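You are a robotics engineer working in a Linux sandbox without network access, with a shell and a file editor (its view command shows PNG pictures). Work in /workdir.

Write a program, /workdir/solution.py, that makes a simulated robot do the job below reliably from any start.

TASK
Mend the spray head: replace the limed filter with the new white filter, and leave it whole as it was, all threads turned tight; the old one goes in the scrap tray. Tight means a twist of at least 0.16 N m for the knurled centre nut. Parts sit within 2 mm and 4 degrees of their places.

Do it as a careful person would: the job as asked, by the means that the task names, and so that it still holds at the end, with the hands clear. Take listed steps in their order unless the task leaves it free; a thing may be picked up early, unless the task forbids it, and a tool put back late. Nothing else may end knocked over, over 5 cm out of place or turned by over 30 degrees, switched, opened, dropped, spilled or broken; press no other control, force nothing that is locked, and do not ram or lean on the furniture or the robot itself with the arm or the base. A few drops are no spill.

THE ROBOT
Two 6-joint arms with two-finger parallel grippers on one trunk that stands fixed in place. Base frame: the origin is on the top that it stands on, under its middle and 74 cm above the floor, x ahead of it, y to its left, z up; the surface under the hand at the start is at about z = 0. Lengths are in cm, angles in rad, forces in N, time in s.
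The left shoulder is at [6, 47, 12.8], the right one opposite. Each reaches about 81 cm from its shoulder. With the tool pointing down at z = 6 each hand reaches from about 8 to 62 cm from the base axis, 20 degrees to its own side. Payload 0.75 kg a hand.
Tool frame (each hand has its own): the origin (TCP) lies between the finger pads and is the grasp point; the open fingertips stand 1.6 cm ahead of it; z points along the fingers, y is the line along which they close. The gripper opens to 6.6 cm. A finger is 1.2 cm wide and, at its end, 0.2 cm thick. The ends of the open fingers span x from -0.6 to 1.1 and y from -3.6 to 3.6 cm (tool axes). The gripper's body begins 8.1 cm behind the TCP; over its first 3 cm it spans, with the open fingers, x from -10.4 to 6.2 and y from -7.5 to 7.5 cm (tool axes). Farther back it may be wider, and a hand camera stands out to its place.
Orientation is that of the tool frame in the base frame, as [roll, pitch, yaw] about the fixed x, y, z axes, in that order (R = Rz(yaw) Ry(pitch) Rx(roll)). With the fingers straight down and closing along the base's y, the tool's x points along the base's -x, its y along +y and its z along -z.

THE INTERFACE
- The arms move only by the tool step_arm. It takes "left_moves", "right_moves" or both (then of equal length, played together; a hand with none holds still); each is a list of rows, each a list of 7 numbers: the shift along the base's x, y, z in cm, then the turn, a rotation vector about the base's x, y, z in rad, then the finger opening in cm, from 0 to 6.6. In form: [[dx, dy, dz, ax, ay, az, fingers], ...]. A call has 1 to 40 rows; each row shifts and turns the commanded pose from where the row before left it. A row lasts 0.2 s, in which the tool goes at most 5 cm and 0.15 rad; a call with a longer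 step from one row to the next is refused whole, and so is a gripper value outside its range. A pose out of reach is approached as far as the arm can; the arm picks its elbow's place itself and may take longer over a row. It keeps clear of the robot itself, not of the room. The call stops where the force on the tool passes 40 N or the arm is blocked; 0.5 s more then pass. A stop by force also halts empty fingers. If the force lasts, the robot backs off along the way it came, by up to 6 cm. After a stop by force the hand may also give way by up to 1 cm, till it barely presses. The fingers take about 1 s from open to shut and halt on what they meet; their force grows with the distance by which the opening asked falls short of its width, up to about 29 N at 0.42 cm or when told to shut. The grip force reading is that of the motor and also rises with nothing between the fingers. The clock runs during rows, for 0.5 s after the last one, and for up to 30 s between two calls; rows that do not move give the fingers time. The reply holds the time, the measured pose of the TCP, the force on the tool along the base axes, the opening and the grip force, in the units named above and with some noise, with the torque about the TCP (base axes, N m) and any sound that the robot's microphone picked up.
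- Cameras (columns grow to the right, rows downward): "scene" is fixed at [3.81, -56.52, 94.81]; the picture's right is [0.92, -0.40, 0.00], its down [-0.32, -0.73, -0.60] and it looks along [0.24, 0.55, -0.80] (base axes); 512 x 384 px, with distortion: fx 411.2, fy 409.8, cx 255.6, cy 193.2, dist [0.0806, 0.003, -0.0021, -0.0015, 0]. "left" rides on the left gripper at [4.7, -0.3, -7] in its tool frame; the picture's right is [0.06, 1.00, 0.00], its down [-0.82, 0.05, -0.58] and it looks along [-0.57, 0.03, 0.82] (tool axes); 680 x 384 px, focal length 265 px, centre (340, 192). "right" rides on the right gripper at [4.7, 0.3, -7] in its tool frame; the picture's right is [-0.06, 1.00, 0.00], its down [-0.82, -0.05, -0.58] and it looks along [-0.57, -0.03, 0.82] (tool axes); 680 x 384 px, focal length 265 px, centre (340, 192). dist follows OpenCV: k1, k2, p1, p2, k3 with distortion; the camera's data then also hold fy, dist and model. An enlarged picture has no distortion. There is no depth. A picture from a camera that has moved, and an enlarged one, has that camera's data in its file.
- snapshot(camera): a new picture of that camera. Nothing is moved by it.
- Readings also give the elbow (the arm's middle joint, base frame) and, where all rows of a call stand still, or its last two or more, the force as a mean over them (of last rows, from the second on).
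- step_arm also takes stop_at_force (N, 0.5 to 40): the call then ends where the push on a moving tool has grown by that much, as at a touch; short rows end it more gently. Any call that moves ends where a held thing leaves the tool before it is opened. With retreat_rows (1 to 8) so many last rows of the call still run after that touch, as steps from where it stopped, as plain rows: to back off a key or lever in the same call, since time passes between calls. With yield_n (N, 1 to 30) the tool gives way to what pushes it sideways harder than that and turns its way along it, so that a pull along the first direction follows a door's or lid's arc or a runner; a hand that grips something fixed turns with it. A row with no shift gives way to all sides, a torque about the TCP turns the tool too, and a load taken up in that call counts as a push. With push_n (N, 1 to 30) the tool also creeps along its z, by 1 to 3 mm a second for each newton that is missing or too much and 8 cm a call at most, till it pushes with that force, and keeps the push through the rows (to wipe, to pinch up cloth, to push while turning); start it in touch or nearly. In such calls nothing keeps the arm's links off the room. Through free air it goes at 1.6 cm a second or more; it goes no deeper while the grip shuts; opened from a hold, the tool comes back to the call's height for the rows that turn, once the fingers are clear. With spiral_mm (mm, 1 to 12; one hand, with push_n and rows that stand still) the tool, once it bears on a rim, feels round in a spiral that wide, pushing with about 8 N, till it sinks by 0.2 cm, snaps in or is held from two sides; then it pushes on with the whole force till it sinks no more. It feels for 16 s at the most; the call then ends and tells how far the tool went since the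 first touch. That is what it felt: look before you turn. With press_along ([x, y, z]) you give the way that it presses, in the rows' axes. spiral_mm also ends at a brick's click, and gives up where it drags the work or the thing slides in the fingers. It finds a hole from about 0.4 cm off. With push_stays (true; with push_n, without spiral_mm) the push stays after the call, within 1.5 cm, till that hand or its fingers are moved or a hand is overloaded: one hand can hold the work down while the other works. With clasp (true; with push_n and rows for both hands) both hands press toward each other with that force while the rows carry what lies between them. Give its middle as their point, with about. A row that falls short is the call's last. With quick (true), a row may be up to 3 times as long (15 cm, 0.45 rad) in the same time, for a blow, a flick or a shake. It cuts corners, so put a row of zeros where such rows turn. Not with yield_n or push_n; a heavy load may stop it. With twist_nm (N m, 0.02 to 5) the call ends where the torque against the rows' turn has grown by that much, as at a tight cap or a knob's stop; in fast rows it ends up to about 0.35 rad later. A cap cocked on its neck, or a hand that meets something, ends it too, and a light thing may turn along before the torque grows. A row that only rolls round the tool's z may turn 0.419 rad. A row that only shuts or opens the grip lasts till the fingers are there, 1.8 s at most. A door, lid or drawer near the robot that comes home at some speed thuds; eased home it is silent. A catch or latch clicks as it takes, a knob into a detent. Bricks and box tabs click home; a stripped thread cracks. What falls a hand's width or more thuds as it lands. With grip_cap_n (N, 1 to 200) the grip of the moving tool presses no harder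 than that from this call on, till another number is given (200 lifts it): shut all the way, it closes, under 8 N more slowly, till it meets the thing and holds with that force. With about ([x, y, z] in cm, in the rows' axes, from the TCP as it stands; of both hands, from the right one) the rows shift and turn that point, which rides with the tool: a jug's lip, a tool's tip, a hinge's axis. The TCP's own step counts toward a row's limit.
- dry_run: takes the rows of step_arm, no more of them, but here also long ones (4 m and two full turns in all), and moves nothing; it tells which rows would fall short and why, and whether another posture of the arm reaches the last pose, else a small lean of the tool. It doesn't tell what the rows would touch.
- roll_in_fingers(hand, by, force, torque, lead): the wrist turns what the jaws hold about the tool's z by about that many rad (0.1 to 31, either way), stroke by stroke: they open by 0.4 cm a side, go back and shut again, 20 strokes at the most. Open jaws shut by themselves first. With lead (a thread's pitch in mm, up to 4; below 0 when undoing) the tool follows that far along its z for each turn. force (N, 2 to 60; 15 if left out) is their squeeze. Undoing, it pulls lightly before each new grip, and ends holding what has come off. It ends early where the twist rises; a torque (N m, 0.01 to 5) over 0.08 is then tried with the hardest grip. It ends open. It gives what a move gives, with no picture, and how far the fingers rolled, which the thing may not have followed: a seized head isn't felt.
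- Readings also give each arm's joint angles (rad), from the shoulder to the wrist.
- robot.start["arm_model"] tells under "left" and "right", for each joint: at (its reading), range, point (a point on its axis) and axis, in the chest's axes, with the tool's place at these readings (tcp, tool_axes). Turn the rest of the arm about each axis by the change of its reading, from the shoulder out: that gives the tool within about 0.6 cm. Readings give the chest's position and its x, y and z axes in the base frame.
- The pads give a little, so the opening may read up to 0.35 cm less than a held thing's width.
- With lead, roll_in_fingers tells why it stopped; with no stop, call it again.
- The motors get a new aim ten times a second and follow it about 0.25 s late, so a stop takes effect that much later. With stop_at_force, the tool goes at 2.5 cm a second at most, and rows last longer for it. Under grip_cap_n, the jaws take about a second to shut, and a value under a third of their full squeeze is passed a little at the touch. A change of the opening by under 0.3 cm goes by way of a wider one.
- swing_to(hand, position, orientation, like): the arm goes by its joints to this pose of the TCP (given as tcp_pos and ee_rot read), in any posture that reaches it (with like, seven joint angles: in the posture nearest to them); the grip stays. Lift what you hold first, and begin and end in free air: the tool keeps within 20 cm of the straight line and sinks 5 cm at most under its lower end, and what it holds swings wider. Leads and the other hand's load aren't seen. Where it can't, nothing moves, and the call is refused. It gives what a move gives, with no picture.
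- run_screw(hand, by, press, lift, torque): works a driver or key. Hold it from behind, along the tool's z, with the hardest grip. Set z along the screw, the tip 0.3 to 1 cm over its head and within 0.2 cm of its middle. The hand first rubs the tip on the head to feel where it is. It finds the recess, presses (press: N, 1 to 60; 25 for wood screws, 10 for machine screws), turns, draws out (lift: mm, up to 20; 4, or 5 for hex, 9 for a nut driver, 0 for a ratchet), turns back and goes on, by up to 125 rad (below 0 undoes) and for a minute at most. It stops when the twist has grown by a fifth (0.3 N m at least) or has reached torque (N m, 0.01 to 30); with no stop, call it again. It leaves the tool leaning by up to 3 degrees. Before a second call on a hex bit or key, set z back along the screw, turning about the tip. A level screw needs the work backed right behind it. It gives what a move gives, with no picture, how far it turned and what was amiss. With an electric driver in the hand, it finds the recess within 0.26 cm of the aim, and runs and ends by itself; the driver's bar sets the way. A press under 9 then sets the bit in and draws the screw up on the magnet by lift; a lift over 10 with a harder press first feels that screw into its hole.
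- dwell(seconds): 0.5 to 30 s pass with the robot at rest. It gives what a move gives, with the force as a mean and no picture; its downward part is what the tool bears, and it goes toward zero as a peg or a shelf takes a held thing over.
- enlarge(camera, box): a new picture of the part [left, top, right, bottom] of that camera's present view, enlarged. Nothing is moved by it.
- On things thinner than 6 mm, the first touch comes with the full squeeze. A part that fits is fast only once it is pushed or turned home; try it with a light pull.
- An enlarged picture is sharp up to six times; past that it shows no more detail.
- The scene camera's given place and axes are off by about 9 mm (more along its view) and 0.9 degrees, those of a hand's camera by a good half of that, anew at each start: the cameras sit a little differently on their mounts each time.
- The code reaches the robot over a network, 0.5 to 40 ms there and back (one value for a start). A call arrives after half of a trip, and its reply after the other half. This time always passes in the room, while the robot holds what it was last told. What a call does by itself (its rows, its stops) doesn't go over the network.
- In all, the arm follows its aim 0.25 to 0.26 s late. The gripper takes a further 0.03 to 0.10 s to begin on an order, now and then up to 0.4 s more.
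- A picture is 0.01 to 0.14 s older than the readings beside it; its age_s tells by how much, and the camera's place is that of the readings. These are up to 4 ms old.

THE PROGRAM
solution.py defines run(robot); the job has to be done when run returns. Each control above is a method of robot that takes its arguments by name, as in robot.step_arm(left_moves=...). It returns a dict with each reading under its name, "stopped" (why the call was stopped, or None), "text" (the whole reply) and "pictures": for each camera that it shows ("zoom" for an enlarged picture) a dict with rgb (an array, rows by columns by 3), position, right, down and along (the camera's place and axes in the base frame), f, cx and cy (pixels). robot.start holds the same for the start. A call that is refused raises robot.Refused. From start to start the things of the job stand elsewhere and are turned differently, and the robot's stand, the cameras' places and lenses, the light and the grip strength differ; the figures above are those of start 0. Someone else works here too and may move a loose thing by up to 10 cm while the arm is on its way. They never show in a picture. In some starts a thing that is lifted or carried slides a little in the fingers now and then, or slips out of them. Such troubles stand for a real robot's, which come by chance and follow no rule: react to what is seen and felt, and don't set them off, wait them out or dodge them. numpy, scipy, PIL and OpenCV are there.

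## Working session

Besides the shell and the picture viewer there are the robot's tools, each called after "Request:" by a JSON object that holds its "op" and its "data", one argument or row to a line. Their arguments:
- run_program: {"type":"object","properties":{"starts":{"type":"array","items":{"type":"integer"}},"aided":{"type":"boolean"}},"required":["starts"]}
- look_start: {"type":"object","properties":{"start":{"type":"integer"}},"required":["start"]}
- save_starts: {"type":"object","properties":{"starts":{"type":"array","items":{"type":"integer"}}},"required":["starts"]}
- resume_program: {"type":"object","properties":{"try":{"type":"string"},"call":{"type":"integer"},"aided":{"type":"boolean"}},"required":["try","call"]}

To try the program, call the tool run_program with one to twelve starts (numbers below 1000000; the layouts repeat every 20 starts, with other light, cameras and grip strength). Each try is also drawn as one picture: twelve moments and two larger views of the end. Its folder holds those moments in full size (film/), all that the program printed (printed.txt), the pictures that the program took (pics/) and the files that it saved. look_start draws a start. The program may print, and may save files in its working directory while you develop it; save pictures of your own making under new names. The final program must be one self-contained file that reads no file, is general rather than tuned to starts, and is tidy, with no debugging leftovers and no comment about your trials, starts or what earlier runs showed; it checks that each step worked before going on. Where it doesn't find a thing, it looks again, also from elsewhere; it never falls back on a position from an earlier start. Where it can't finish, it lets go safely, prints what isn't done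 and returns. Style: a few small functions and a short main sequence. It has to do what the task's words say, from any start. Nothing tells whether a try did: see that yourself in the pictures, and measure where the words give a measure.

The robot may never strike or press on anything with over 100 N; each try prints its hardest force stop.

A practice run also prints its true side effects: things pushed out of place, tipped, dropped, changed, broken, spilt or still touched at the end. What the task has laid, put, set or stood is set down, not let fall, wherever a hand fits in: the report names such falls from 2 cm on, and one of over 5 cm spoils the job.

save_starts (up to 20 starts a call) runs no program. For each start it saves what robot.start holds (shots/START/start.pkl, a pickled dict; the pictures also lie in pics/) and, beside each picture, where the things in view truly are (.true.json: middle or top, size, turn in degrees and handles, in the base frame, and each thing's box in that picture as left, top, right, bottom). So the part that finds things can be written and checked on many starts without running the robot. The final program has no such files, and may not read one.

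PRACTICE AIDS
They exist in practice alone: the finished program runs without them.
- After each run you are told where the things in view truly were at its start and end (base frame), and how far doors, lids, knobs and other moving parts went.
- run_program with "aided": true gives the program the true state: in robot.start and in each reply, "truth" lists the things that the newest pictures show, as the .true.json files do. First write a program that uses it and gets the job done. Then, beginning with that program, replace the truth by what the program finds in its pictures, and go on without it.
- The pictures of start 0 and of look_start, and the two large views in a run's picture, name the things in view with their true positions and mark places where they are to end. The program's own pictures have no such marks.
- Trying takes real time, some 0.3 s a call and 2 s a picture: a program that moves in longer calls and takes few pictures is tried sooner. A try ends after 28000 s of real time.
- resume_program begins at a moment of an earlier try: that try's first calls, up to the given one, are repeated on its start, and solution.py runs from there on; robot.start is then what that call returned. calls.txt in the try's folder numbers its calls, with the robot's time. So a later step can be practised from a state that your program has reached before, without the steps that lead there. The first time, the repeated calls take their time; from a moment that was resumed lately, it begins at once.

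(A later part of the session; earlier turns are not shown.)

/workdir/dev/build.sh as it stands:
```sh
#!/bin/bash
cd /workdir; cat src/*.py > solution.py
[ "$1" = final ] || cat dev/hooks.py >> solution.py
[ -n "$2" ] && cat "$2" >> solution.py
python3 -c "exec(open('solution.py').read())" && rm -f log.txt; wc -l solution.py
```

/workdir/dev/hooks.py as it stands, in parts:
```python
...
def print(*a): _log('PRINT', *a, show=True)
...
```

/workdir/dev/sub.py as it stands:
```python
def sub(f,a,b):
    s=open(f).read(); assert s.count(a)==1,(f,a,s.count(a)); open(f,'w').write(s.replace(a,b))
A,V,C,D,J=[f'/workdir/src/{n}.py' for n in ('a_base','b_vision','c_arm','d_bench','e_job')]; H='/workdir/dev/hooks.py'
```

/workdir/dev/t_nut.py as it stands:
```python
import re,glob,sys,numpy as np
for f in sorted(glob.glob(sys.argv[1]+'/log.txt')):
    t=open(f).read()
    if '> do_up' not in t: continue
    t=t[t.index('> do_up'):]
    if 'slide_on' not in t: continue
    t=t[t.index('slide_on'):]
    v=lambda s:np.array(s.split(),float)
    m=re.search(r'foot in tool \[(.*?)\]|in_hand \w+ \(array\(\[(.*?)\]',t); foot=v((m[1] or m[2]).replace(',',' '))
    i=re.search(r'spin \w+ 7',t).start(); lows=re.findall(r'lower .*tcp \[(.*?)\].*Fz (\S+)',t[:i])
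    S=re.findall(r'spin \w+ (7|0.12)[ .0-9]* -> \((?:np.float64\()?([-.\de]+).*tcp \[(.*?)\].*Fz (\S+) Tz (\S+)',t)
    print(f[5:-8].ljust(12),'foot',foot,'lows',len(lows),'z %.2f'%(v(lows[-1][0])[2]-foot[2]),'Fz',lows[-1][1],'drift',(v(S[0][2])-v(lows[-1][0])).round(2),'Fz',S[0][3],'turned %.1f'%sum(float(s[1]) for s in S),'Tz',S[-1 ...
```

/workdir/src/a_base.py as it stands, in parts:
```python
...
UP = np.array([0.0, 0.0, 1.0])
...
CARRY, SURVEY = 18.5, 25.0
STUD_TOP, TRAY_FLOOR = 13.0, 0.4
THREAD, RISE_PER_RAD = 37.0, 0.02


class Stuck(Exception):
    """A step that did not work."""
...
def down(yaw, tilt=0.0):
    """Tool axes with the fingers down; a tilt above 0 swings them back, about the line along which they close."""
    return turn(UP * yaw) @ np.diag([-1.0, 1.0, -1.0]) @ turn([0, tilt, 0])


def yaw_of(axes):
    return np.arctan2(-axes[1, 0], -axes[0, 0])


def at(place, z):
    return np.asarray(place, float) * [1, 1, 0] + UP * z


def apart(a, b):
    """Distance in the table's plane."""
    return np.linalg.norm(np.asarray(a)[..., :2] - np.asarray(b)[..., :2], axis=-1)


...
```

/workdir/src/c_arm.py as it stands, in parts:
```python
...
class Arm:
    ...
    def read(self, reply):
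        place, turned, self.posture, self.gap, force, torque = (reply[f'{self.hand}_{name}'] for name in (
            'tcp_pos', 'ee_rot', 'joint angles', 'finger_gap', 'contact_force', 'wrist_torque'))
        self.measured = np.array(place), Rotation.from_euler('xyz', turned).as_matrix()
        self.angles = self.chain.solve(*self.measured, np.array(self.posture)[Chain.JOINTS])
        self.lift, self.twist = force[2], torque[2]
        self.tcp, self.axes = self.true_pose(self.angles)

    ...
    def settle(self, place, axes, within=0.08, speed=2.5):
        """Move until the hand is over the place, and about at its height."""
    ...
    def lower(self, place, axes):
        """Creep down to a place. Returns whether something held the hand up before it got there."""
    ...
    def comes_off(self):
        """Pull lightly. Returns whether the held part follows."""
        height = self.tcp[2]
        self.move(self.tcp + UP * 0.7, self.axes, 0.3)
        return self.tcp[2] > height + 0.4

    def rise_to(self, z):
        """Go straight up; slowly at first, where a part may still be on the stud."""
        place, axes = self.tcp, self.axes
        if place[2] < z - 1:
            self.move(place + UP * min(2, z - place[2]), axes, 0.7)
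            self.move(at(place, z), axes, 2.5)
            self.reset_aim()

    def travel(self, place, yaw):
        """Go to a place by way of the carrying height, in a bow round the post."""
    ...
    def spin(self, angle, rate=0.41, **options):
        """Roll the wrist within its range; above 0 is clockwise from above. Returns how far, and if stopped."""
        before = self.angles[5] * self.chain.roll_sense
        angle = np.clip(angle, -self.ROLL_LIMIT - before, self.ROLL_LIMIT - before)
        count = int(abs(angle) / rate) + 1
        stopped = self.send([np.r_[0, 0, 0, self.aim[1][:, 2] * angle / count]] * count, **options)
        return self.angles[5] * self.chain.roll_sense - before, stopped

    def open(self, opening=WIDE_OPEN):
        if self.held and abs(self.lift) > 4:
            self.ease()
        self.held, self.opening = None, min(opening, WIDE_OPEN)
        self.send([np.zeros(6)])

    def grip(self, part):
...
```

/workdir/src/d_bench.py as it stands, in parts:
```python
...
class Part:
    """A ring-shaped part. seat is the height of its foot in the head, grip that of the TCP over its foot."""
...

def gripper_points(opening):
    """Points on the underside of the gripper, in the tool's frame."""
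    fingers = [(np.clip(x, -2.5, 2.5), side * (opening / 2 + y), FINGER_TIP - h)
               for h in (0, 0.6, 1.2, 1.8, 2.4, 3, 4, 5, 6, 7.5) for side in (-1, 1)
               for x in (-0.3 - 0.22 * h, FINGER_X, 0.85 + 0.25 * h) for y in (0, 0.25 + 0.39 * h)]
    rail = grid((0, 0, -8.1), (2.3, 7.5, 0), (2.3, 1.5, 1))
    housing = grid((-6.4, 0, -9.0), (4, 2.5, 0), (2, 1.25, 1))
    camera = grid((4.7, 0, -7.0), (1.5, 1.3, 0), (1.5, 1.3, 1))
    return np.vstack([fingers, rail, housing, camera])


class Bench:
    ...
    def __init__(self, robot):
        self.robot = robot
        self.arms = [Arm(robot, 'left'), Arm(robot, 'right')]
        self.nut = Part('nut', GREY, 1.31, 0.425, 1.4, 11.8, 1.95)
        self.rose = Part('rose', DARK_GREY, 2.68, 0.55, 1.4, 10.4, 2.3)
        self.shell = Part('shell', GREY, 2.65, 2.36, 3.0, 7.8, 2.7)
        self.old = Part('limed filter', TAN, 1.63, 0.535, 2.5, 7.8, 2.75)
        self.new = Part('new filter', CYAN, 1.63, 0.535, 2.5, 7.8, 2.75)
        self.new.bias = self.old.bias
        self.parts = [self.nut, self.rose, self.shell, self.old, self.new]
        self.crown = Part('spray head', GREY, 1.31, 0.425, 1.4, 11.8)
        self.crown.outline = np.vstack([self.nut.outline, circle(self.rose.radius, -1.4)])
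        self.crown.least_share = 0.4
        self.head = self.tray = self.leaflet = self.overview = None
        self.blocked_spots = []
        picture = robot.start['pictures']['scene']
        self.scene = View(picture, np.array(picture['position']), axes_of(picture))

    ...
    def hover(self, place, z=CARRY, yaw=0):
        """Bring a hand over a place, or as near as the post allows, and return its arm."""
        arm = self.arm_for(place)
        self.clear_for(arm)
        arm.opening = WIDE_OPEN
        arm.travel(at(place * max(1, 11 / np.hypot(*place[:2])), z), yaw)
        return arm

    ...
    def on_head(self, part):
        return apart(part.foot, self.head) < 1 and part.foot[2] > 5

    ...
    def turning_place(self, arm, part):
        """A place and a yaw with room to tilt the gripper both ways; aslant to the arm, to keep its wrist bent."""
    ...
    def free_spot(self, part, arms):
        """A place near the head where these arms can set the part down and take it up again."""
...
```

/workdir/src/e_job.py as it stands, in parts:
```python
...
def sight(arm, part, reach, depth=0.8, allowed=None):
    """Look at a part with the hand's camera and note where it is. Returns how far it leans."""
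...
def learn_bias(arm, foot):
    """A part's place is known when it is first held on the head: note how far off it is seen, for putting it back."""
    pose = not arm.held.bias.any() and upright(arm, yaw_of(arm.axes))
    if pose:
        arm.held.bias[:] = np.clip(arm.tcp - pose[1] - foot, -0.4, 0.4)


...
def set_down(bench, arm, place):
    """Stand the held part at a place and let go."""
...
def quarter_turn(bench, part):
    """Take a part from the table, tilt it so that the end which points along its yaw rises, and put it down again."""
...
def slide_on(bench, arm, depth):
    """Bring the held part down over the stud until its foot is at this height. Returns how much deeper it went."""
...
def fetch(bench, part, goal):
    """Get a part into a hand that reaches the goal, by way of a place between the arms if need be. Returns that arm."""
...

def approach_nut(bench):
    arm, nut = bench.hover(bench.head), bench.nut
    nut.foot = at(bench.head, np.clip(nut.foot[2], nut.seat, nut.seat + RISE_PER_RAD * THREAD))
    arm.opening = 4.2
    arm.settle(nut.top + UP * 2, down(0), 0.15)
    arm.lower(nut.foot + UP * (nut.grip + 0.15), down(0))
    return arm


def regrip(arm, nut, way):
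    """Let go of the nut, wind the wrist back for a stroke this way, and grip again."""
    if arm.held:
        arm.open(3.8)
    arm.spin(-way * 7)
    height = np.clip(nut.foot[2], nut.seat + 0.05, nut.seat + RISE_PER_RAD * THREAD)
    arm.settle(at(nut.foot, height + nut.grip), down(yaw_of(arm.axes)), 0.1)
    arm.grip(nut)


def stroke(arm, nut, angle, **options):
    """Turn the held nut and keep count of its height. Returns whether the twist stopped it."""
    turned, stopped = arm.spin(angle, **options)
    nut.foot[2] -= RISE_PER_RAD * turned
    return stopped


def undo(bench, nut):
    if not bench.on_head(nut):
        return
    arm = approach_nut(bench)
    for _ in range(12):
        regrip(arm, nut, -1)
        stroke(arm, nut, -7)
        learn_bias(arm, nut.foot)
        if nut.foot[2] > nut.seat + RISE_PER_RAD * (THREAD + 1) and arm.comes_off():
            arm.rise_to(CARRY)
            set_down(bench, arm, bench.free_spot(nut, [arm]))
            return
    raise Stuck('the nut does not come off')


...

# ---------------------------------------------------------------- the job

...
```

```bash
cd /workdir; cp -r src src_bak_038; python3 dev/t_nut.py 'runs/038_*'; grep -E "spin" runs/038_start210/log.txt | tail -8 | cut -c1-190;  echo; awk '$1>=315 && $1<=500' runs/038_start219/log.txt | grep -v -E "best_yaw| move " | cut -c1-210
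```

```text
038_start201 foot [ 0.29 -0.06  1.68] lows 1 z 12.69 Fz 9.0 drift [-0.09 -0.11 -0.24] Fz 11.9 turned 38.3 Tz 0.36
038_start210 foot [-0.11 -0.07  2.08] lows 1 z 12.81 Fz 12.5 drift [ 0.08  0.15 -0.62] Fz 2.9 turned 38.5 Tz 0.38
038_start211 foot [-0.02 -0.01  1.76] lows 1 z 12.68 Fz 6.7 drift [ 0.04  0.03 -0.17] Fz 4.0 turned 38.5 Tz 0.34
038_start212 foot [0.15 0.05 1.65] lows 1 z 13.03 Fz 8.1 drift [ 0.    0.16 -0.59] Fz 6.8 turned 38.4 Tz 0.34
038_start213 foot [ 0.09 -0.08  1.88] lows 1 z 12.48 Fz 17.1 drift [-0.07 -0.05 -0.15] Fz 11.7 turned 38.5 Tz 0.36
038_start214 foot [ 0.18 -0.02  1.43] lows 1 z 12.43 Fz 18.6 drift [-0.07 -0.07 -0.24] Fz 10.6 turned 38.6 Tz 0.35
038_start215 foot [0.08 0.01 1.72] lows 1 z 12.94 Fz 15.2 drift [-0.17  0.05 -0.74] Fz 11.0 turned 38.2 Tz 0.33
038_start216 foot [-0.12 -0.03  1.77] lows 1 z 12.56 Fz 17.6 drift [ 0.01  0.03 -0.17] Fz 11.2 turned 38.4 Tz 0.39
038_start217 foot [-0.01 -0.07  2.  ] lows 1 z 12.48 Fz 8.3 drift [-0.03 -0.02 -0.13] Fz 8.1 turned 39.0 Tz 0.4
038_start218 foot [-0.02 -0.06  1.88] lows 1 z 12.53 Fz 16.9 drift [-0.01 -0.01 -0.15] Fz 15.1 turned 38.3 Tz 0.37
038_start219 foot [ 0.32 -0.02  1.53] lows 1 z 12.56 Fz 14.2 drift [-0.02 -0.15 -0.23] Fz 4.1 turned 116.1 Tz 0.33
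038_start221 foot [ 0.27 -0.07  1.6 ] lows 1 z 12.62 Fz 10.5 drift [-0.06 -0.13 -0.18] Fz 7.2 turned 38.4 Tz 0.33
 508.4 #405   spin left 7 -> (5.677154068880972, False) tcp [20.82 13.66 13.88] tilt [-0.1  0.1] Fz 0.6 Tz 0.0 gap 2.48 q6 -2.84
 512.7 #407   spin left -7 -> (-5.68616658500501, False) tcp [20.88 13.66 13.89] tilt [0.  0.1] Fz -0.9 Tz -0.05 gap 3.8 q6 2.84
 517.1 #410   spin left 7 -> (3.899128162693971, True) tcp [20.83 13.68 13.78] tilt [-0.1  0.1] Fz 3.2 Tz -0.16 gap 2.54 q6 -1.06
 518.3 #411     spin left 0.12 -> (0.0703516709058083, False) tcp [20.83 13.69 13.78] tilt [-0.1  0. ] Fz 0.9 Tz 0.26 gap 2.54 q6 -1.13
 519.5 #412     spin left 0.12 -> (0.12176408197750144, False) tcp [20.84 13.69 13.77] tilt [-0.2 -0.1] Fz 3.2 Tz 0.2 gap 2.54 q6 -1.25
 520.6 #413     spin left 0.12 -> (0.11468224763212032, False) tcp [20.85 13.69 13.77] tilt [-0.3 -0.1] Fz -1.0 Tz 0.28 gap 2.54 q6 -1.37
 521.8 #414     spin left 0.12 -> (0.12084521500647227, False) tcp [20.86 13.69 13.77] tilt [-0.4 -0.1] Fz 0.2 Tz 0.31 gap 2.54 q6 -1.49
 522.9 #415     spin left 0.12 -> (0.11914447158235908, False) tcp [20.87 13.69 13.77] tilt [-0.4 -0.1] Fz -0.1 Tz 0.38 gap 2.54 q6 -1.61

 321.2 #275     lower left [31.39 18.93 11.9 ] -> True tcp [31.39 18.97 12.49] tilt [-0.  -0.1] Fz 13.3 Tz 0.0 gap 5.31 q6 0.79
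 321.2 #276       face v044_rose [ 0.23 -0.    0.9 ] share 0.87 lean [ 0.1 -0.1] off guess [-0.04 -0.   -0.2 ] err None tilt None cpu 0.4
 321.2 #276     upright left 0.002343812660478823 rose tilt [0. 0.] foot in tool [ 0.22 -0.    2.13] bias [-0.01 -0.   -0.16] foot [31.17 18.96 10.35] Fz 13.3
 323.3 #278   open left 6.5600000000000005 -> None tcp [31.42 18.92 12.49] tilt [ 0.1 -0.2] Fz -0.2 Tz -0.04 gap 6.6 q6 0.79
 324.4 #280   face v045_rose [31.16 18.91 11.64] share 0.85 lean [-0.  -0.1] off guess [-0.01 -0.02 -0.16] err None tilt None cpu 0.3
 324.4 #280 > do_up nut
 324.4 #280   > pick left nut
 324.4 #280     plan_grip left nut (-0.30000000000000004, 4.220000000000001, 1.95)
 329.1 #285     face v046_nut [18.78 14.41  1.43] share 0.82 lean [-0.2  0.2] off guess [-0.22 -0.05  0.03] err None tilt None cpu 0.6
 329.1 #285     plan_grip left nut (-0.30000000000000004, 4.220000000000001, 1.95)
 331.8 #288     face v047_nut [18.96 14.41  0.82] share 0.93 lean [ 0.3 -1.3] off guess [ 0.19  0.01 -0.6 ] err None tilt None cpu 0.6
 333.5 #290     face v048_nut [18.6  13.86  1.01] share 0.94 lean [ 0.3 -0.9] off guess [-0.36 -0.55  0.18] err None tilt None cpu 0.5
 337.7 #294     lower left [18.65 13.85  1.56] -> False tcp [18.6  13.84  1.44] tilt [-0.2  0.2] Fz 0.5 Tz 0.0 gap 4.23 q6 0.86
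 340.9 #297       open left 3.62 -> None tcp [18.66 13.76  1.45] tilt [-0.1  0. ] Fz 0.3 Tz 0.0 gap 3.61 q6 0.86
 340.9 #297       ! grip the fingers did not close on the nut
 340.9 #297     ! pick the fingers did not close on the nut
 340.9 #297   ! do_up the fingers did not close on the nut
 340.9 #297 PRINT Trouble: the fingers did not close on the nut.
 340.9 #297 > let_go
 341.8 #298   open left 4.12 -> None tcp [18.66 13.75  1.45] tilt [-0.2 -0.1] Fz -1.1 Tz 0.0 gap 4.12 q6 0.85
 347.4 #303   open right 7.1 -> None tcp [ 27.82 -46.96  27.11] tilt [ 0.5 -0. ] Fz 0.1 Tz 0.0 gap 6.63 q6 0.01
 348.1 #304 > locate nut
 349.2 #306   face v049_nut [16.06  9.93  1.4 ] share 0.78 lean [-0.3  0.5] off guess [-5.94  9.93  0.  ] err None tilt None cpu 1.3
 351.5 #308   face v050_nut [16.15  9.82  0.93] share 0.89 lean [0.6 0. ] off guess [ 0.09 -0.11 -0.47] err None tilt None cpu 0.5
 351.5 #308 > do_up nut
 351.5 #308   > pick left nut
 351.5 #308     plan_grip left nut (-0.30000000000000004, 4.220000000000001, 1.95)
 353.2 #310     face v051_nut [16.12  9.81  0.99] share 0.81 lean [ 1.7 -1. ] off guess [-0.03 -0.01  0.06] err None tilt None cpu 0.5
 353.2 #310     plan_grip left nut (-0.30000000000000004, 4.220000000000001, 1.95)
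 355.8 #313     face v052_nut [16.22  9.89  0.85] share 0.96 lean [ 0.5 -1.2] off guess [ 0.1   0.07 -0.15] err None tilt None cpu 0.3
 357.3 #315     face v053_nut [16.25  9.91  0.99] share 0.92 lean [-0.2 -1.2] off guess [0.03 0.03 0.14] err None tilt None cpu 0.3
 361.0 #319     lower left [16.3   9.9   1.54] -> False tcp [16.32  9.87  1.57] tilt [-0. -0.] Fz 2.4 Tz -0.04 gap 4.2 q6 0.96
 362.9 #321     grip left nut -> None tcp [16.33  9.85  1.56] tilt [-0. -0.] Fz -0.3 Tz 0.01 gap 2.61 q6 0.96
 362.9 #321     way_out nut [0. 0. 0.]
 370.5 #326   spin left -7 -> (-2.0338030492101518, False) tcp [31.1  19.17 18.45] tilt [ 0.2 -0. ] Fz -3.4 Tz 0.0 gap 2.61 q6 2.83
 370.5 #326   > slide_on left 12.540000000000001
 370.5 #327       face v054_nut [0.18 0.01 0.34] share 1.0 lean [3.4 0.1] off guess [-0.09  0.01 -0.41] err None tilt None cpu 0.6
 370.5 #327     upright left 2.0365924230185932 nut tilt [-1.5  3.1] foot in tool [ 0.32 -0.02  1.53] bias [-0.06  0.04 -0.2 ] foot [31.22 18.97 16.91] Fz -3.4
 376.2 #333     lower left [31.05 19.13 13.48] -> True tcp [31.04 19.12 14.09] tilt [-1.7  3.1] Fz 14.2 Tz 0.0 gap 2.61 q6 2.84
 376.2 #334       face v055_nut [0.01 0.02 0.49] share 0.88 lean [4.9 0.1] off guess [-0.26  0.02 -0.26] err None tilt None cpu 0.6
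 376.2 #334     upright left 2.0365924230185932 nut tilt [-2.2  4.4] foot in tool [ 0.18 -0.01  1.67] bias [-0.06  0.04 -0.2 ] foot [31.06 19.09 12.41] Fz 14.2
 381.4 #335   spin left 7 -> (5.673362359866028, False) tcp [31.02 18.97 13.86] tilt [-1.7  3.2] Fz 4.1 Tz 0.02 gap 2.62 q6 -2.83
 383.1 #337   open left 4.2 -> None tcp [31.02 18.98 13.87] tilt [-1.8  3.1] Fz -1.4 Tz 0.0 gap 4.22 q6 -2.84
 396.1 #345   lower left [31.17 18.94 14.53] -> False tcp [31.15 18.98 14.3 ] tilt [-0. -0.] Fz 2.2 Tz 0.05 gap 4.19 q6 0.79
 398.0 #346   spin left -7 -> (-2.046964277515606, False) tcp [31.19 19.01 14.24] tilt [-0.1 -0.2] Fz 1.8 Tz -0.01 gap 4.19 q6 2.84
 399.7 #348   grip left nut -> None tcp [31.15 18.9  14.27] tilt [-0.1 -0.2] Fz 2.6 Tz 0.04 gap 2.6 q6 2.85
 403.0 #349   spin left 7 -> (5.682033685909129, False) tcp [31.17 18.96 14.17] tilt [-0.2 -0.3] Fz -0.7 Tz 0.05 gap 2.6 q6 -2.84
 403.9 #350   open left 3.8 -> None tcp [31.18 18.96 14.16] tilt [-0.1 -0.3] Fz 1.7 Tz 0.02 gap 3.79 q6 -2.85
 407.3 #351   spin left -7 -> (-5.6839686586382445, False) tcp [31.21 19.01 14.18] tilt [-0.1 -0.2] Fz 0.5 Tz 0.0 gap 3.79 q6 2.83
 409.1 #353   grip left nut -> None tcp [31.14 18.95 14.19] tilt [-0.2 -0.4] Fz -0.8 Tz 0.08 gap 2.58 q6 2.84
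 412.5 #354   spin left 7 -> (5.671610565860184, False) tcp [31.15 18.97 14.12] tilt [-0.2 -0.4] Fz -0.3 Tz 0.06 gap 2.58 q6 -2.84
 413.4 #355   open left 3.8 -> None tcp [31.16 18.97 14.12] tilt [-0.3 -0.3] Fz -0.4 Tz 0.01 gap 3.76 q6 -2.85
 416.9 #356   spin left -7 -> (-5.695399956169487, False) tcp [31.22 19.03 14.16] tilt [-0.1 -0.2] Fz -0.1 Tz -0.02 gap 3.76 q6 2.84
 419.4 #359   grip left nut -> None tcp [31.19 18.82 14.16] tilt [ 0.3 -0.4] Fz 4.3 Tz 0.05 gap 2.53 q6 2.85
 422.7 #360   spin left 7 -> (5.689765854963337, False) tcp [31.25 18.91 14.07] tilt [ 0.3 -0.4] Fz -3.2 Tz 0.04 gap 2.53 q6 -2.83
 423.6 #361   open left 3.8 -> None tcp [31.15 18.98 14.08] tilt [ 0.1 -0.1] Fz -2.0 Tz 0.01 gap 3.81 q6 -2.85
 427.0 #362   spin left -7 -> (-5.691250698088282, False) tcp [31.16 18.94 14.12] tilt [ 0.1 -0.4] Fz 0.0 Tz -0.03 gap 3.81 q6 2.84
 428.6 #364   grip left nut -> None tcp [31.16 18.9  14.15] tilt [ 0.1 -0.3] Fz -1.1 Tz 0.05 gap 2.51 q6 2.85
 432.0 #365   spin left 7 -> (5.680149075105986, False) tcp [31.19 18.92 14.05] tilt [ 0.1 -0.5] Fz 0.4 Tz 0.04 gap 2.51 q6 -2.83
 432.9 #366   open left 3.8 -> None tcp [31.19 18.92 14.04] tilt [ 0.1 -0.4] Fz -0.3 Tz 0.0 gap 3.8 q6 -2.85
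 436.4 #367   spin left -7 -> (-5.690620200410146, False) tcp [31.21 18.92 14.08] tilt [ 0.2 -0.4] Fz -0.8 Tz 0.0 gap 3.8 q6 2.84
 438.2 #369   grip left nut -> None tcp [31.17 18.87 14.08] tilt [ 0.1 -0.4] Fz -0.7 Tz 0.04 gap 2.53 q6 2.84
 441.6 #370   spin left 7 -> (5.679122890443477, False) tcp [31.21 18.93 13.99] tilt [ 0.2 -0.4] Fz -0.5 Tz 0.02 gap 2.53 q6 -2.83
 442.5 #371   open left 3.8 -> None tcp [31.21 18.91 14.  ] tilt [ 0.2 -0.4] Fz -1.8 Tz 0.0 gap 3.82 q6 -2.85
 446.0 #372   spin left -7 -> (-5.6846474382897645, False) tcp [31.2  18.93 14.05] tilt [ 0.1 -0.4] Fz -1.4 Tz 0.0 gap 3.82 q6 2.84
 448.4 #375   grip left nut -> None tcp [31.17 18.86 13.92] tilt [ 0.2 -0.4] Fz 1.4 Tz 0.02 gap 2.57 q6 2.84
 451.1 #376     STOPPED stopped in row 11 (left hand): the torque grew by the amount asked; the commanded pose is now the measured one
 451.1 #376   spin left 7 -> (3.675654831315273, True) tcp [31.12 19.16 13.87] tilt [-0.1  0.3] Fz 0.2 Tz -0.24 gap 2.52 q6 -0.83
 451.1 #376   > tighten left nut
 452.2 #377     spin left 0.12 -> (0.06864647309284422, False) tcp [31.13 19.16 13.87] tilt [-0.1  0.3] Fz 2.2 Tz 0.27 gap 2.51 q6 -0.90
 453.3 #378     spin left 0.12 -> (0.12130307201590496, False) tcp [31.15 19.18 13.87] tilt [-0.2  0.2] Fz 0.6 Tz 0.27 gap 2.52 q6 -1.02
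 454.6 #379     spin left 0.12 -> (0.11791420640154726, False) tcp [31.17 19.19 13.88] tilt [-0.2  0.2] Fz -0.7 Tz 0.3 gap 2.52 q6 -1.14
 455.7 #380     spin left 0.12 -> (0.12332560019410543, False) tcp [31.22 19.24 13.88] tilt [-0.2  0.2] Fz 0.2 Tz 0.29 gap 2.52 q6 -1.26
 456.8 #381     spin left 0.12 -> (0.1349241646203021, False) tcp [31.37 19.34 13.87] tilt [-0.2  0.2] Fz 0.1 Tz 0.11 gap 2.46 q6 -1.40
 458.2 #382     spin left 0.12 -> (0.11841589689492737, False) tcp [31.51 19.41 13.89] tilt [-0.1  0.1] Fz 0.0 Tz 0.2 gap 2.43 q6 -1.52
 459.3 #383     spin left 0.12 -> (0.11678069292794735, False) tcp [31.64 19.45 13.88] tilt [-0.1  0.1] Fz 0.1 Tz 0.21 gap 2.37 q6 -1.63
 460.4 #384     spin left 0.12 -> (0.12776231731272247, False) tcp [31.8  19.46 13.88] tilt [ 0.1 -0. ] Fz -0.2 Tz 0.13 gap 2.21 q6 -1.76
 461.6 #385     spin left 0.12 -> (0.12016692659714234, False) tcp [31.96 19.45 13.89] tilt [ 0.2 -0.1] Fz -0.6 Tz 0.17 gap 2.12 q6 -1.88
 462.7 #386       ! spin the nut is not in the fingers
 462.7 #386     ! tighten the nut is not in the fingers
 462.7 #386   ! do_up the nut is not in the fingers
 462.7 #386 PRINT Trouble: the nut is not in the fingers.
 462.7 #386 > let_go
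 463.5 #387     STOPPED stopped in row 1 (left hand): the held thing left the tool; the commanded pose is now the measured one
 463.5 #387   open left 0.5 -> None tcp [32.65 19.63 14.13] tilt [ 1.1 -0. ] Fz 0.6 Tz -0.02 gap 0.54 q6 -2.01
 468.2 #392   open right 7.1 -> None tcp [ 27.8  -46.94  26.81] tilt [-0.1  0. ] Fz 0.6 Tz 0.04 gap 6.63 q6 0.01
 468.9 #393 > locate nut
 473.7 #395   face v056_nut [30.97 18.91 13.51] share 0.76 lean [ 0.5 -0.2] off guess [-0.2  -0.02 -0.89] err None tilt None cpu 0.4
 473.7 #395 > do_up nut
 477.8 #399   lower left [31.17 18.94 14.21] -> False tcp [31.21 18.93 14.27] tilt [ 0.1 -0. ] Fz 2.2 Tz -0.01 gap 4.2 q6 0.80
 479.5 #400   spin left -7 -> (-2.0467677864256246, False) tcp [31.23 18.97 14.06] tilt [ 0.2 -0.1] Fz 1.2 Tz -0.01 gap 4.2 q6 2.84
 481.4 #402   grip left nut -> None tcp [31.18 18.85 14.06] tilt [ 0.1 -0.4] Fz 0.8 Tz 0.08 gap 2.57 q6 2.84
 482.2 #403     STOPPED stopped in row 2 (left hand): the torque grew by the amount asked; the commanded pose is now the measured one
 482.2 #403   spin left 7 -> (0.069623069947923, True) tcp [31.37 18.33 14.1 ] tilt [ 0.8 -1.6] Fz -1.7 Tz -0.35 gap 2.35 q6 2.77
 482.2 #403   > tighten left nut
 483.4 #404     spin left 0.12 -> (0.06579904965792238, False) tcp [31.35 18.31 14.13] tilt [ 0.8 -1.7] Fz -1.6 Tz 0.16 gap 2.27 q6 2.70
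 484.5 #405     spin left 0.12 -> (0.11984505821852309, False) tcp [31.28 18.22 14.13] tilt [ 0.7 -1.9] Fz -1.3 Tz 0.29 gap 2.27 q6 2.58
 485.7 #406     spin left 0.12 -> (0.13526165508164123, False) tcp [31.16 18.04 14.14] tilt [ 0.7 -2. ] Fz -0.1 Tz -0.03 gap 2.05 q6 2.45
 487.0 #407     spin left 0.12 -> (0.10612146421377933, False) tcp [31.07 17.95 14.13] tilt [ 0.7 -2. ] Fz -0.5 Tz 0.04 gap 1.93 q6 2.34
 488.4 #408       STOPPED stopped in row 3 (left hand): the held thing left the tool; the commanded pose is now the measured one
 488.4 #408       ! spin the nut is not in the fingers
 488.4 #408     ! tighten the nut is not in the fingers
 488.4 #408   ! do_up the nut is not in the fingers
 488.4 #408 PRINT Trouble: the nut is not in the fingers.
 488.4 #408 > let_go
 489.3 #409   open left 0.5 -> None tcp [30.68 17.46 14.21] tilt [ 0.3 -2.8] Fz 1.0 Tz -0.04 gap 0.59 q6 2.22
 493.9 #414   open right 7.1 -> None tcp [ 27.73 -46.95  26.71] tilt [-0.5  0. ] Fz 0.5 Tz 0.0 gap 6.63 q6 0.00
 494.7 #415 > locate nut
 497.4 #417   face v057_nut [30.96 18.89 13.52] share 0.78 lean [1.1 0.4] off guess [-0.21 -0.04 -0.88] err None tilt None cpu 0.4
 497.4 #417 > do_up nut
```

```bash
cd /workdir && cat > dev/t_tight.py <<'EOF'
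import re,glob,sys,numpy as np
v=lambda s:np.array(s.split(),float)
for f in sorted(glob.glob(sys.argv[1]+'/log.txt')):
    t=open(f).read()
    if '> do_up' not in t: continue
    t=t[t.index('> do_up'):]
    S=re.findall(r'spin \w+ (7|0.12)[ .0-9]* -> \(([-.\de]+), (\w+).*tcp \[(.*?)\].*Fz (\S+) Tz (\S+) gap (\S+)',t)
    free=[float(s[5]) for s in S if s[0]=='7' and s[2]=='False']
    out=[];p0=None
    for s in S:
        if s[0]=='7' and s[2]=='True': p0=v(s[3]); out.append('| %.1f'%float(s[1]))
        elif s[0]=='0.12': out.append('%d/%d'%(round(100*float(s[5])),round(100*np.linalg.norm((v(s[3])-p0)[:2]))))
    print(f[5:-8].replace('start',''),'free %.3f'%np.mean(free or [0]),*out)
EOF
python3 dev/t_tight.py 'runs/03[01248]_*' | cut -c1-170
```

```text
030_100 free 0.023 | 3.7 23/3 24/7 23/11 9/23 35/28 34/31
030_101 free 0.017 | 3.5 27/4 34/5 38/6
030_104 free 0.028 | 3.7 23/0 21/1 28/2 27/4 29/5 33/7 39/9
030_107 free 0.038 | 3.7 24/1 21/2 26/4 23/5 29/10 34/13
030_109 free 0.020 | 3.6 21/0 19/0 24/0 26/1 29/3 28/3 30/4 34/5
030_111 free 0.033 | 3.3 26/1 28/1 30/2 31/2 33/3
031_127 free 0.030 | 3.9 27/0 29/3 33/3 38/5
031_135 free 0.008 | 4.0 26/0 27/1 31/1 37/1
031_137 free 0.045 | 3.6 20/1 18/2 15/2 29/2 26/3 33/4 36/4
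031_139 free 0.035 | 3.7 20/2 24/5 24/10 27/13 30/18 28/29 32/34 22/43 30/59 44/70
031_143 free 0.025 | 3.9 24/0 26/1 31/1 32/1
032_200 free 0.047 | 4.0 24/0 23/2 24/4 30/8 34/11
032_202 free 0.027 | 4.4 28/0 35/2
032_203 free 0.035 | 1.0 18/1 22/2 25/4 33/5 29/6 31/9 33/10
032_204 free 0.043 | 3.6 24/1 28/1 35/1
032_205 free 0.018 | 4.0 23/1 30/1 32/1 35/3
032_207 free 0.020 | 3.8 22/0 28/0 27/2 31/3 34/4
032_208 free 0.022 | 4.0 26/1 29/1 33/3 36/4
032_209 free 0.040 | 3.8 23/1 27/1 24/3 31/2 34/2
034_203 free 0.020 | 3.7 21/0 25/1 26/2 30/4 32/6 32/8
034_206 free 0.033 | 3.9 23/2 24/3 31/5 31/8 30/13 21/28 23/42 32/54 45/67
034_207 free 0.045 | 3.9 15/1 26/2 31/5 30/10 33/15
038_201 free 0.015 | 3.7 23/1 23/0 26/2 34/2 36/3
038_210 free 0.022 | 3.9 26/1 20/1 28/2 31/3 38/4
038_211 free 0.022 | 4.0 24/4 25/8 30/12 34/16
038_212 free 0.013 | 3.9 24/1 30/1 31/3 34/5
038_213 free 0.005 | 3.7 22/0 22/2 23/3 27/5 34/7 36/11
038_214 free 0.040 | 3.9 25/1 28/4 26/10 33/12 35/15
038_215 free 0.033 | 3.7 22/2 24/4 30/4 33/8
038_216 free 0.025 | 3.8 21/1 27/2 23/3 32/4 39/7
038_217 free 0.022 | 4.0 25/2 25/3 29/7 27/11 30/17 17/35 23/51 34/63 40/68
038_218 free 0.023 | 3.7 23/0 23/2 22/2 29/2 37/3
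038_219 free 0.032 | 3.7 27/1 27/4 30/6 29/13 11/31 20/46 21/60 13/74 17/89 | 0.1 16/3 29/14 -3/36 4/48 | 0.0 21/6 39/2 41/7 | 3.8 23/0 21/4 23/6 26/9 30/11 32/11 33/23
038_221 free 0.037 | 3.9 27/1 26/3 34/8 33/16
```

```bash
cd /workdir && python3 - <<'EOF'
exec(open('dev/sub.py').read())
sub(D,'''def gripper_points(opening):''','''class Nut(Part):
    """slack is the angle by which it is unscrewed; twist is the most that it was done up with since."""

    slack = twist = 0.0

    @property
    def level(self):
        """The height of its foot on the thread."""
        return self.seat + RISE_PER_RAD * np.clip(self.slack, 2, THREAD)


def gripper_points(opening):''')
sub(D,"self.nut = Part('nut'","self.nut = Nut('nut'")
sub(A,'''THREAD, RISE_PER_RAD = 37.0, 0.02
''','''THREAD, RISE_PER_RAD = 37.0, 0.02
# Twists of the nut in N m, as the wrist reads them: with its own friction and noise.
SNUG, TIGHT, AMPLE = 0.15, 0.24, 0.29
''')
s=open(J).read()
a=s.index('def approach_nut(bench):'); b=s.index('# ---------------------------------------------------------------- the job')
s=s[:a]+'''def approach_nut(bench):
    arm, nut = bench.hover(bench.head), bench.nut
    nut.foot = at(bench.head, nut.level)
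    arm.opening = 4.2
    arm.settle(nut.top + UP * 2, down(0), 0.15)
    arm.lower(nut.foot + UP * (nut.grip + 0.15), down(0))
    return arm


def regrip(arm, nut, way):
    """Let go of the nut, wind the wrist back for a stroke this way, and grip again."""
    if arm.held:
        arm.open(3.8)
    arm.spin(-way * 7)
    arm.settle(nut.foot + UP * nut.grip, down(yaw_of(arm.axes)), 0.1)
    arm.grip(nut)


def stroke(arm, nut, angle, **options):
    """Turn the held nut and keep count. Returns whether the twist stopped it."""
    turned, stopped = arm.spin(angle, **options)
    nut.slack -= turned
    nut.foot[2] = nut.level
    return stopped


def undo(bench, nut):
    if not bench.on_head(nut):
        return
    arm, nut.twist = approach_nut(bench), 0.0
    for _ in range(12):
        regrip(arm, nut, -1)
        stroke(arm, nut, -7)
        learn_bias(arm, nut.foot)
        if nut.slack > THREAD + 1 and arm.comes_off():
            arm.rise_to(CARRY)
            set_down(bench, arm, bench.free_spot(nut, [arm]))
            return
    raise Stuck('the nut does not come off')


def start_nut(bench, nut):
    """Set the nut on the stud and give it a first stroke."""
    arm = fetch(bench, nut, bench.head)
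    arm.travel(bench.head, 0)
    arm.spin(-7)
    nut.slack = THREAD
    if slide_on(bench, arm, nut.level) > 0.4:
        # Both faces of the nut look alike, but it only takes the thread one way up.
        arm.rise_to(CARRY)
        place, yaw = bench.turning_place(arm, nut)
        set_down(bench, arm, place)
        nut.yaw = yaw
        quarter_turn(bench, nut)
        raise Stuck('the nut slid past the start of the thread, so it is being turned over')
    nut.foot = at(bench.head, nut.level)
    stroke(arm, nut, 7, twist_nm=0.13)
    arm.open(4.2)
    arm.rise_to(CARRY)


def tighten(arm, nut):
    """Turn on in small steps till the twist is ample, or the fingers slip and walk off the nut."""
    start = arm.tcp
    for _ in range(12):
        before = arm.twist
        stroke(arm, nut, 0.12, rate=0.06)
        if apart(arm.tcp, start) > 0.17:
            return
        nut.twist = max(nut.twist, (before + arm.twist) / 2)
        if nut.twist > AMPLE or arm.roll > arm.ROLL_LIMIT - 0.1:
            return


def do_up(bench, nut):
    if not bench.on_head(nut):
        start_nut(bench, nut)
    arm = approach_nut(bench)
    for _ in range(12):
        if nut.twist < TIGHT:
            regrip(arm, nut, 1)
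            if nut.twist > SNUG or stroke(arm, nut, 7, twist_nm=0.13):
                tighten(arm, nut)
    arm.open(4.2)
    arm.rise_to(CARRY)
    if nut.slack > 8:
        undo(bench, nut)
        raise Stuck('the nut binds too early')
    sight(arm, nut, 1)
    if nut.twist < TIGHT or nut.foot[2] > nut.seat + 0.5:
        raise Stuck('the nut is not home and tight')


'''+s[b:]
open(J,'w').write(s)
sub(C,'''        self.lift, self.twist = force[2], torque[2]
''','''        self.roll, self.lift, self.twist = self.angles[5] * self.chain.roll_sense, force[2], torque[2]
''')
sub(C,'''        before = self.angles[5] * self.chain.roll_sense
''','''        before = self.roll
''')
sub(C,"return self.angles[5] * self.chain.roll_sense - before, stopped","return self.roll - before, stopped")
EOF
dev/build.sh dev; cat src/*.py | awk 'length>120'; for f in runs/038_*/log.txt; do grep -m2 -E "grip left nut|spin left -7" $f | sed -E 's/.*tcp (\[[^]]*\]).*gap ([0-9.]+).*/\1 \2/' | tr '\n' ' '; echo; done; grep -h "face.*_nut" runs/038_*/log.txt | awk '{print}' | grep -v None.share | wc -l;  for f in runs/038_*/log.txt; do grep "face.*_nut" $f | tail -1 | cut -c20-75; done
```

```text
1357 solution.py
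[20.68 -0.64 13.64] 2.58 [20.65 -0.69 13.73] 2.56 
[20.87 13.64 13.6 ] 2.5 [20.82 13.64 13.69] 2.49 
[21.22  8.54 13.87] 2.58 [21.14  8.43 13.94] 2.52 
[19.61  8.51 13.67] 2.54 [19.57  8.47 13.75] 2.53 
[30.67  8.64 13.87] 2.51 [30.58  8.58 13.98] 2.51 
[20.82 18.8  13.69] 2.53 [20.82 18.83 13.78] 2.53 
[15.54 14.18 13.67] 2.59 [15.52 14.16 13.78] 2.56 
[31.  14.  13.7] 2.56 [30.95 13.99 13.76] 2.56 
[31.31 13.97 13.75] 2.6 [31.32 13.98 13.84] 2.6 
[26.28  9.32 13.6 ] 2.51 [26.27  9.34 13.7 ] 2.51 
[31.11 18.96 13.69] 2.58 [31.12 18.97 13.74] 2.58 
[20.57 -0.44 13.64] 2.55 [20.64 -0.4  13.74] 2.55 
114
v064_nut [20.77 -0.57 13.23] share 0.83 lean [-0.7  1.9]
v062_nut [20.81 13.62 13.17] share 0.9 lean [-0.4  1.5] 
v060_nut [21.13  8.69 13.14] share 0.9 lean [-0.7  1.8] 
v060_nut [19.61  8.53 13.3 ] share 0.81 lean [-1.   1.3]
v063_nut [30.59  8.66 13.17] share 0.81 lean [0.6 2.5] o
v059_nut [20.8  18.79 13.14] share 0.85 lean [1.  1.5] o
v060_nut [15.52 14.27 13.2 ] share 0.88 lean [ 0.8 -0.4]
v065_nut [31.01 14.03 13.26] share 0.88 lean [-0.2  0.8]
v059_nut [31.33 14.01 13.22] share 0.82 lean [1.7 1.8] o
v059_nut [26.32  9.33 13.14] share 0.82 lean [1.1 1.6] o
v066_nut [31.17 18.91 13.16] share 0.82 lean [0.9 1.8] o
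v076_nut [20.71 -0.51 13.25] share 0.83 lean [-0.4  1.5]
```

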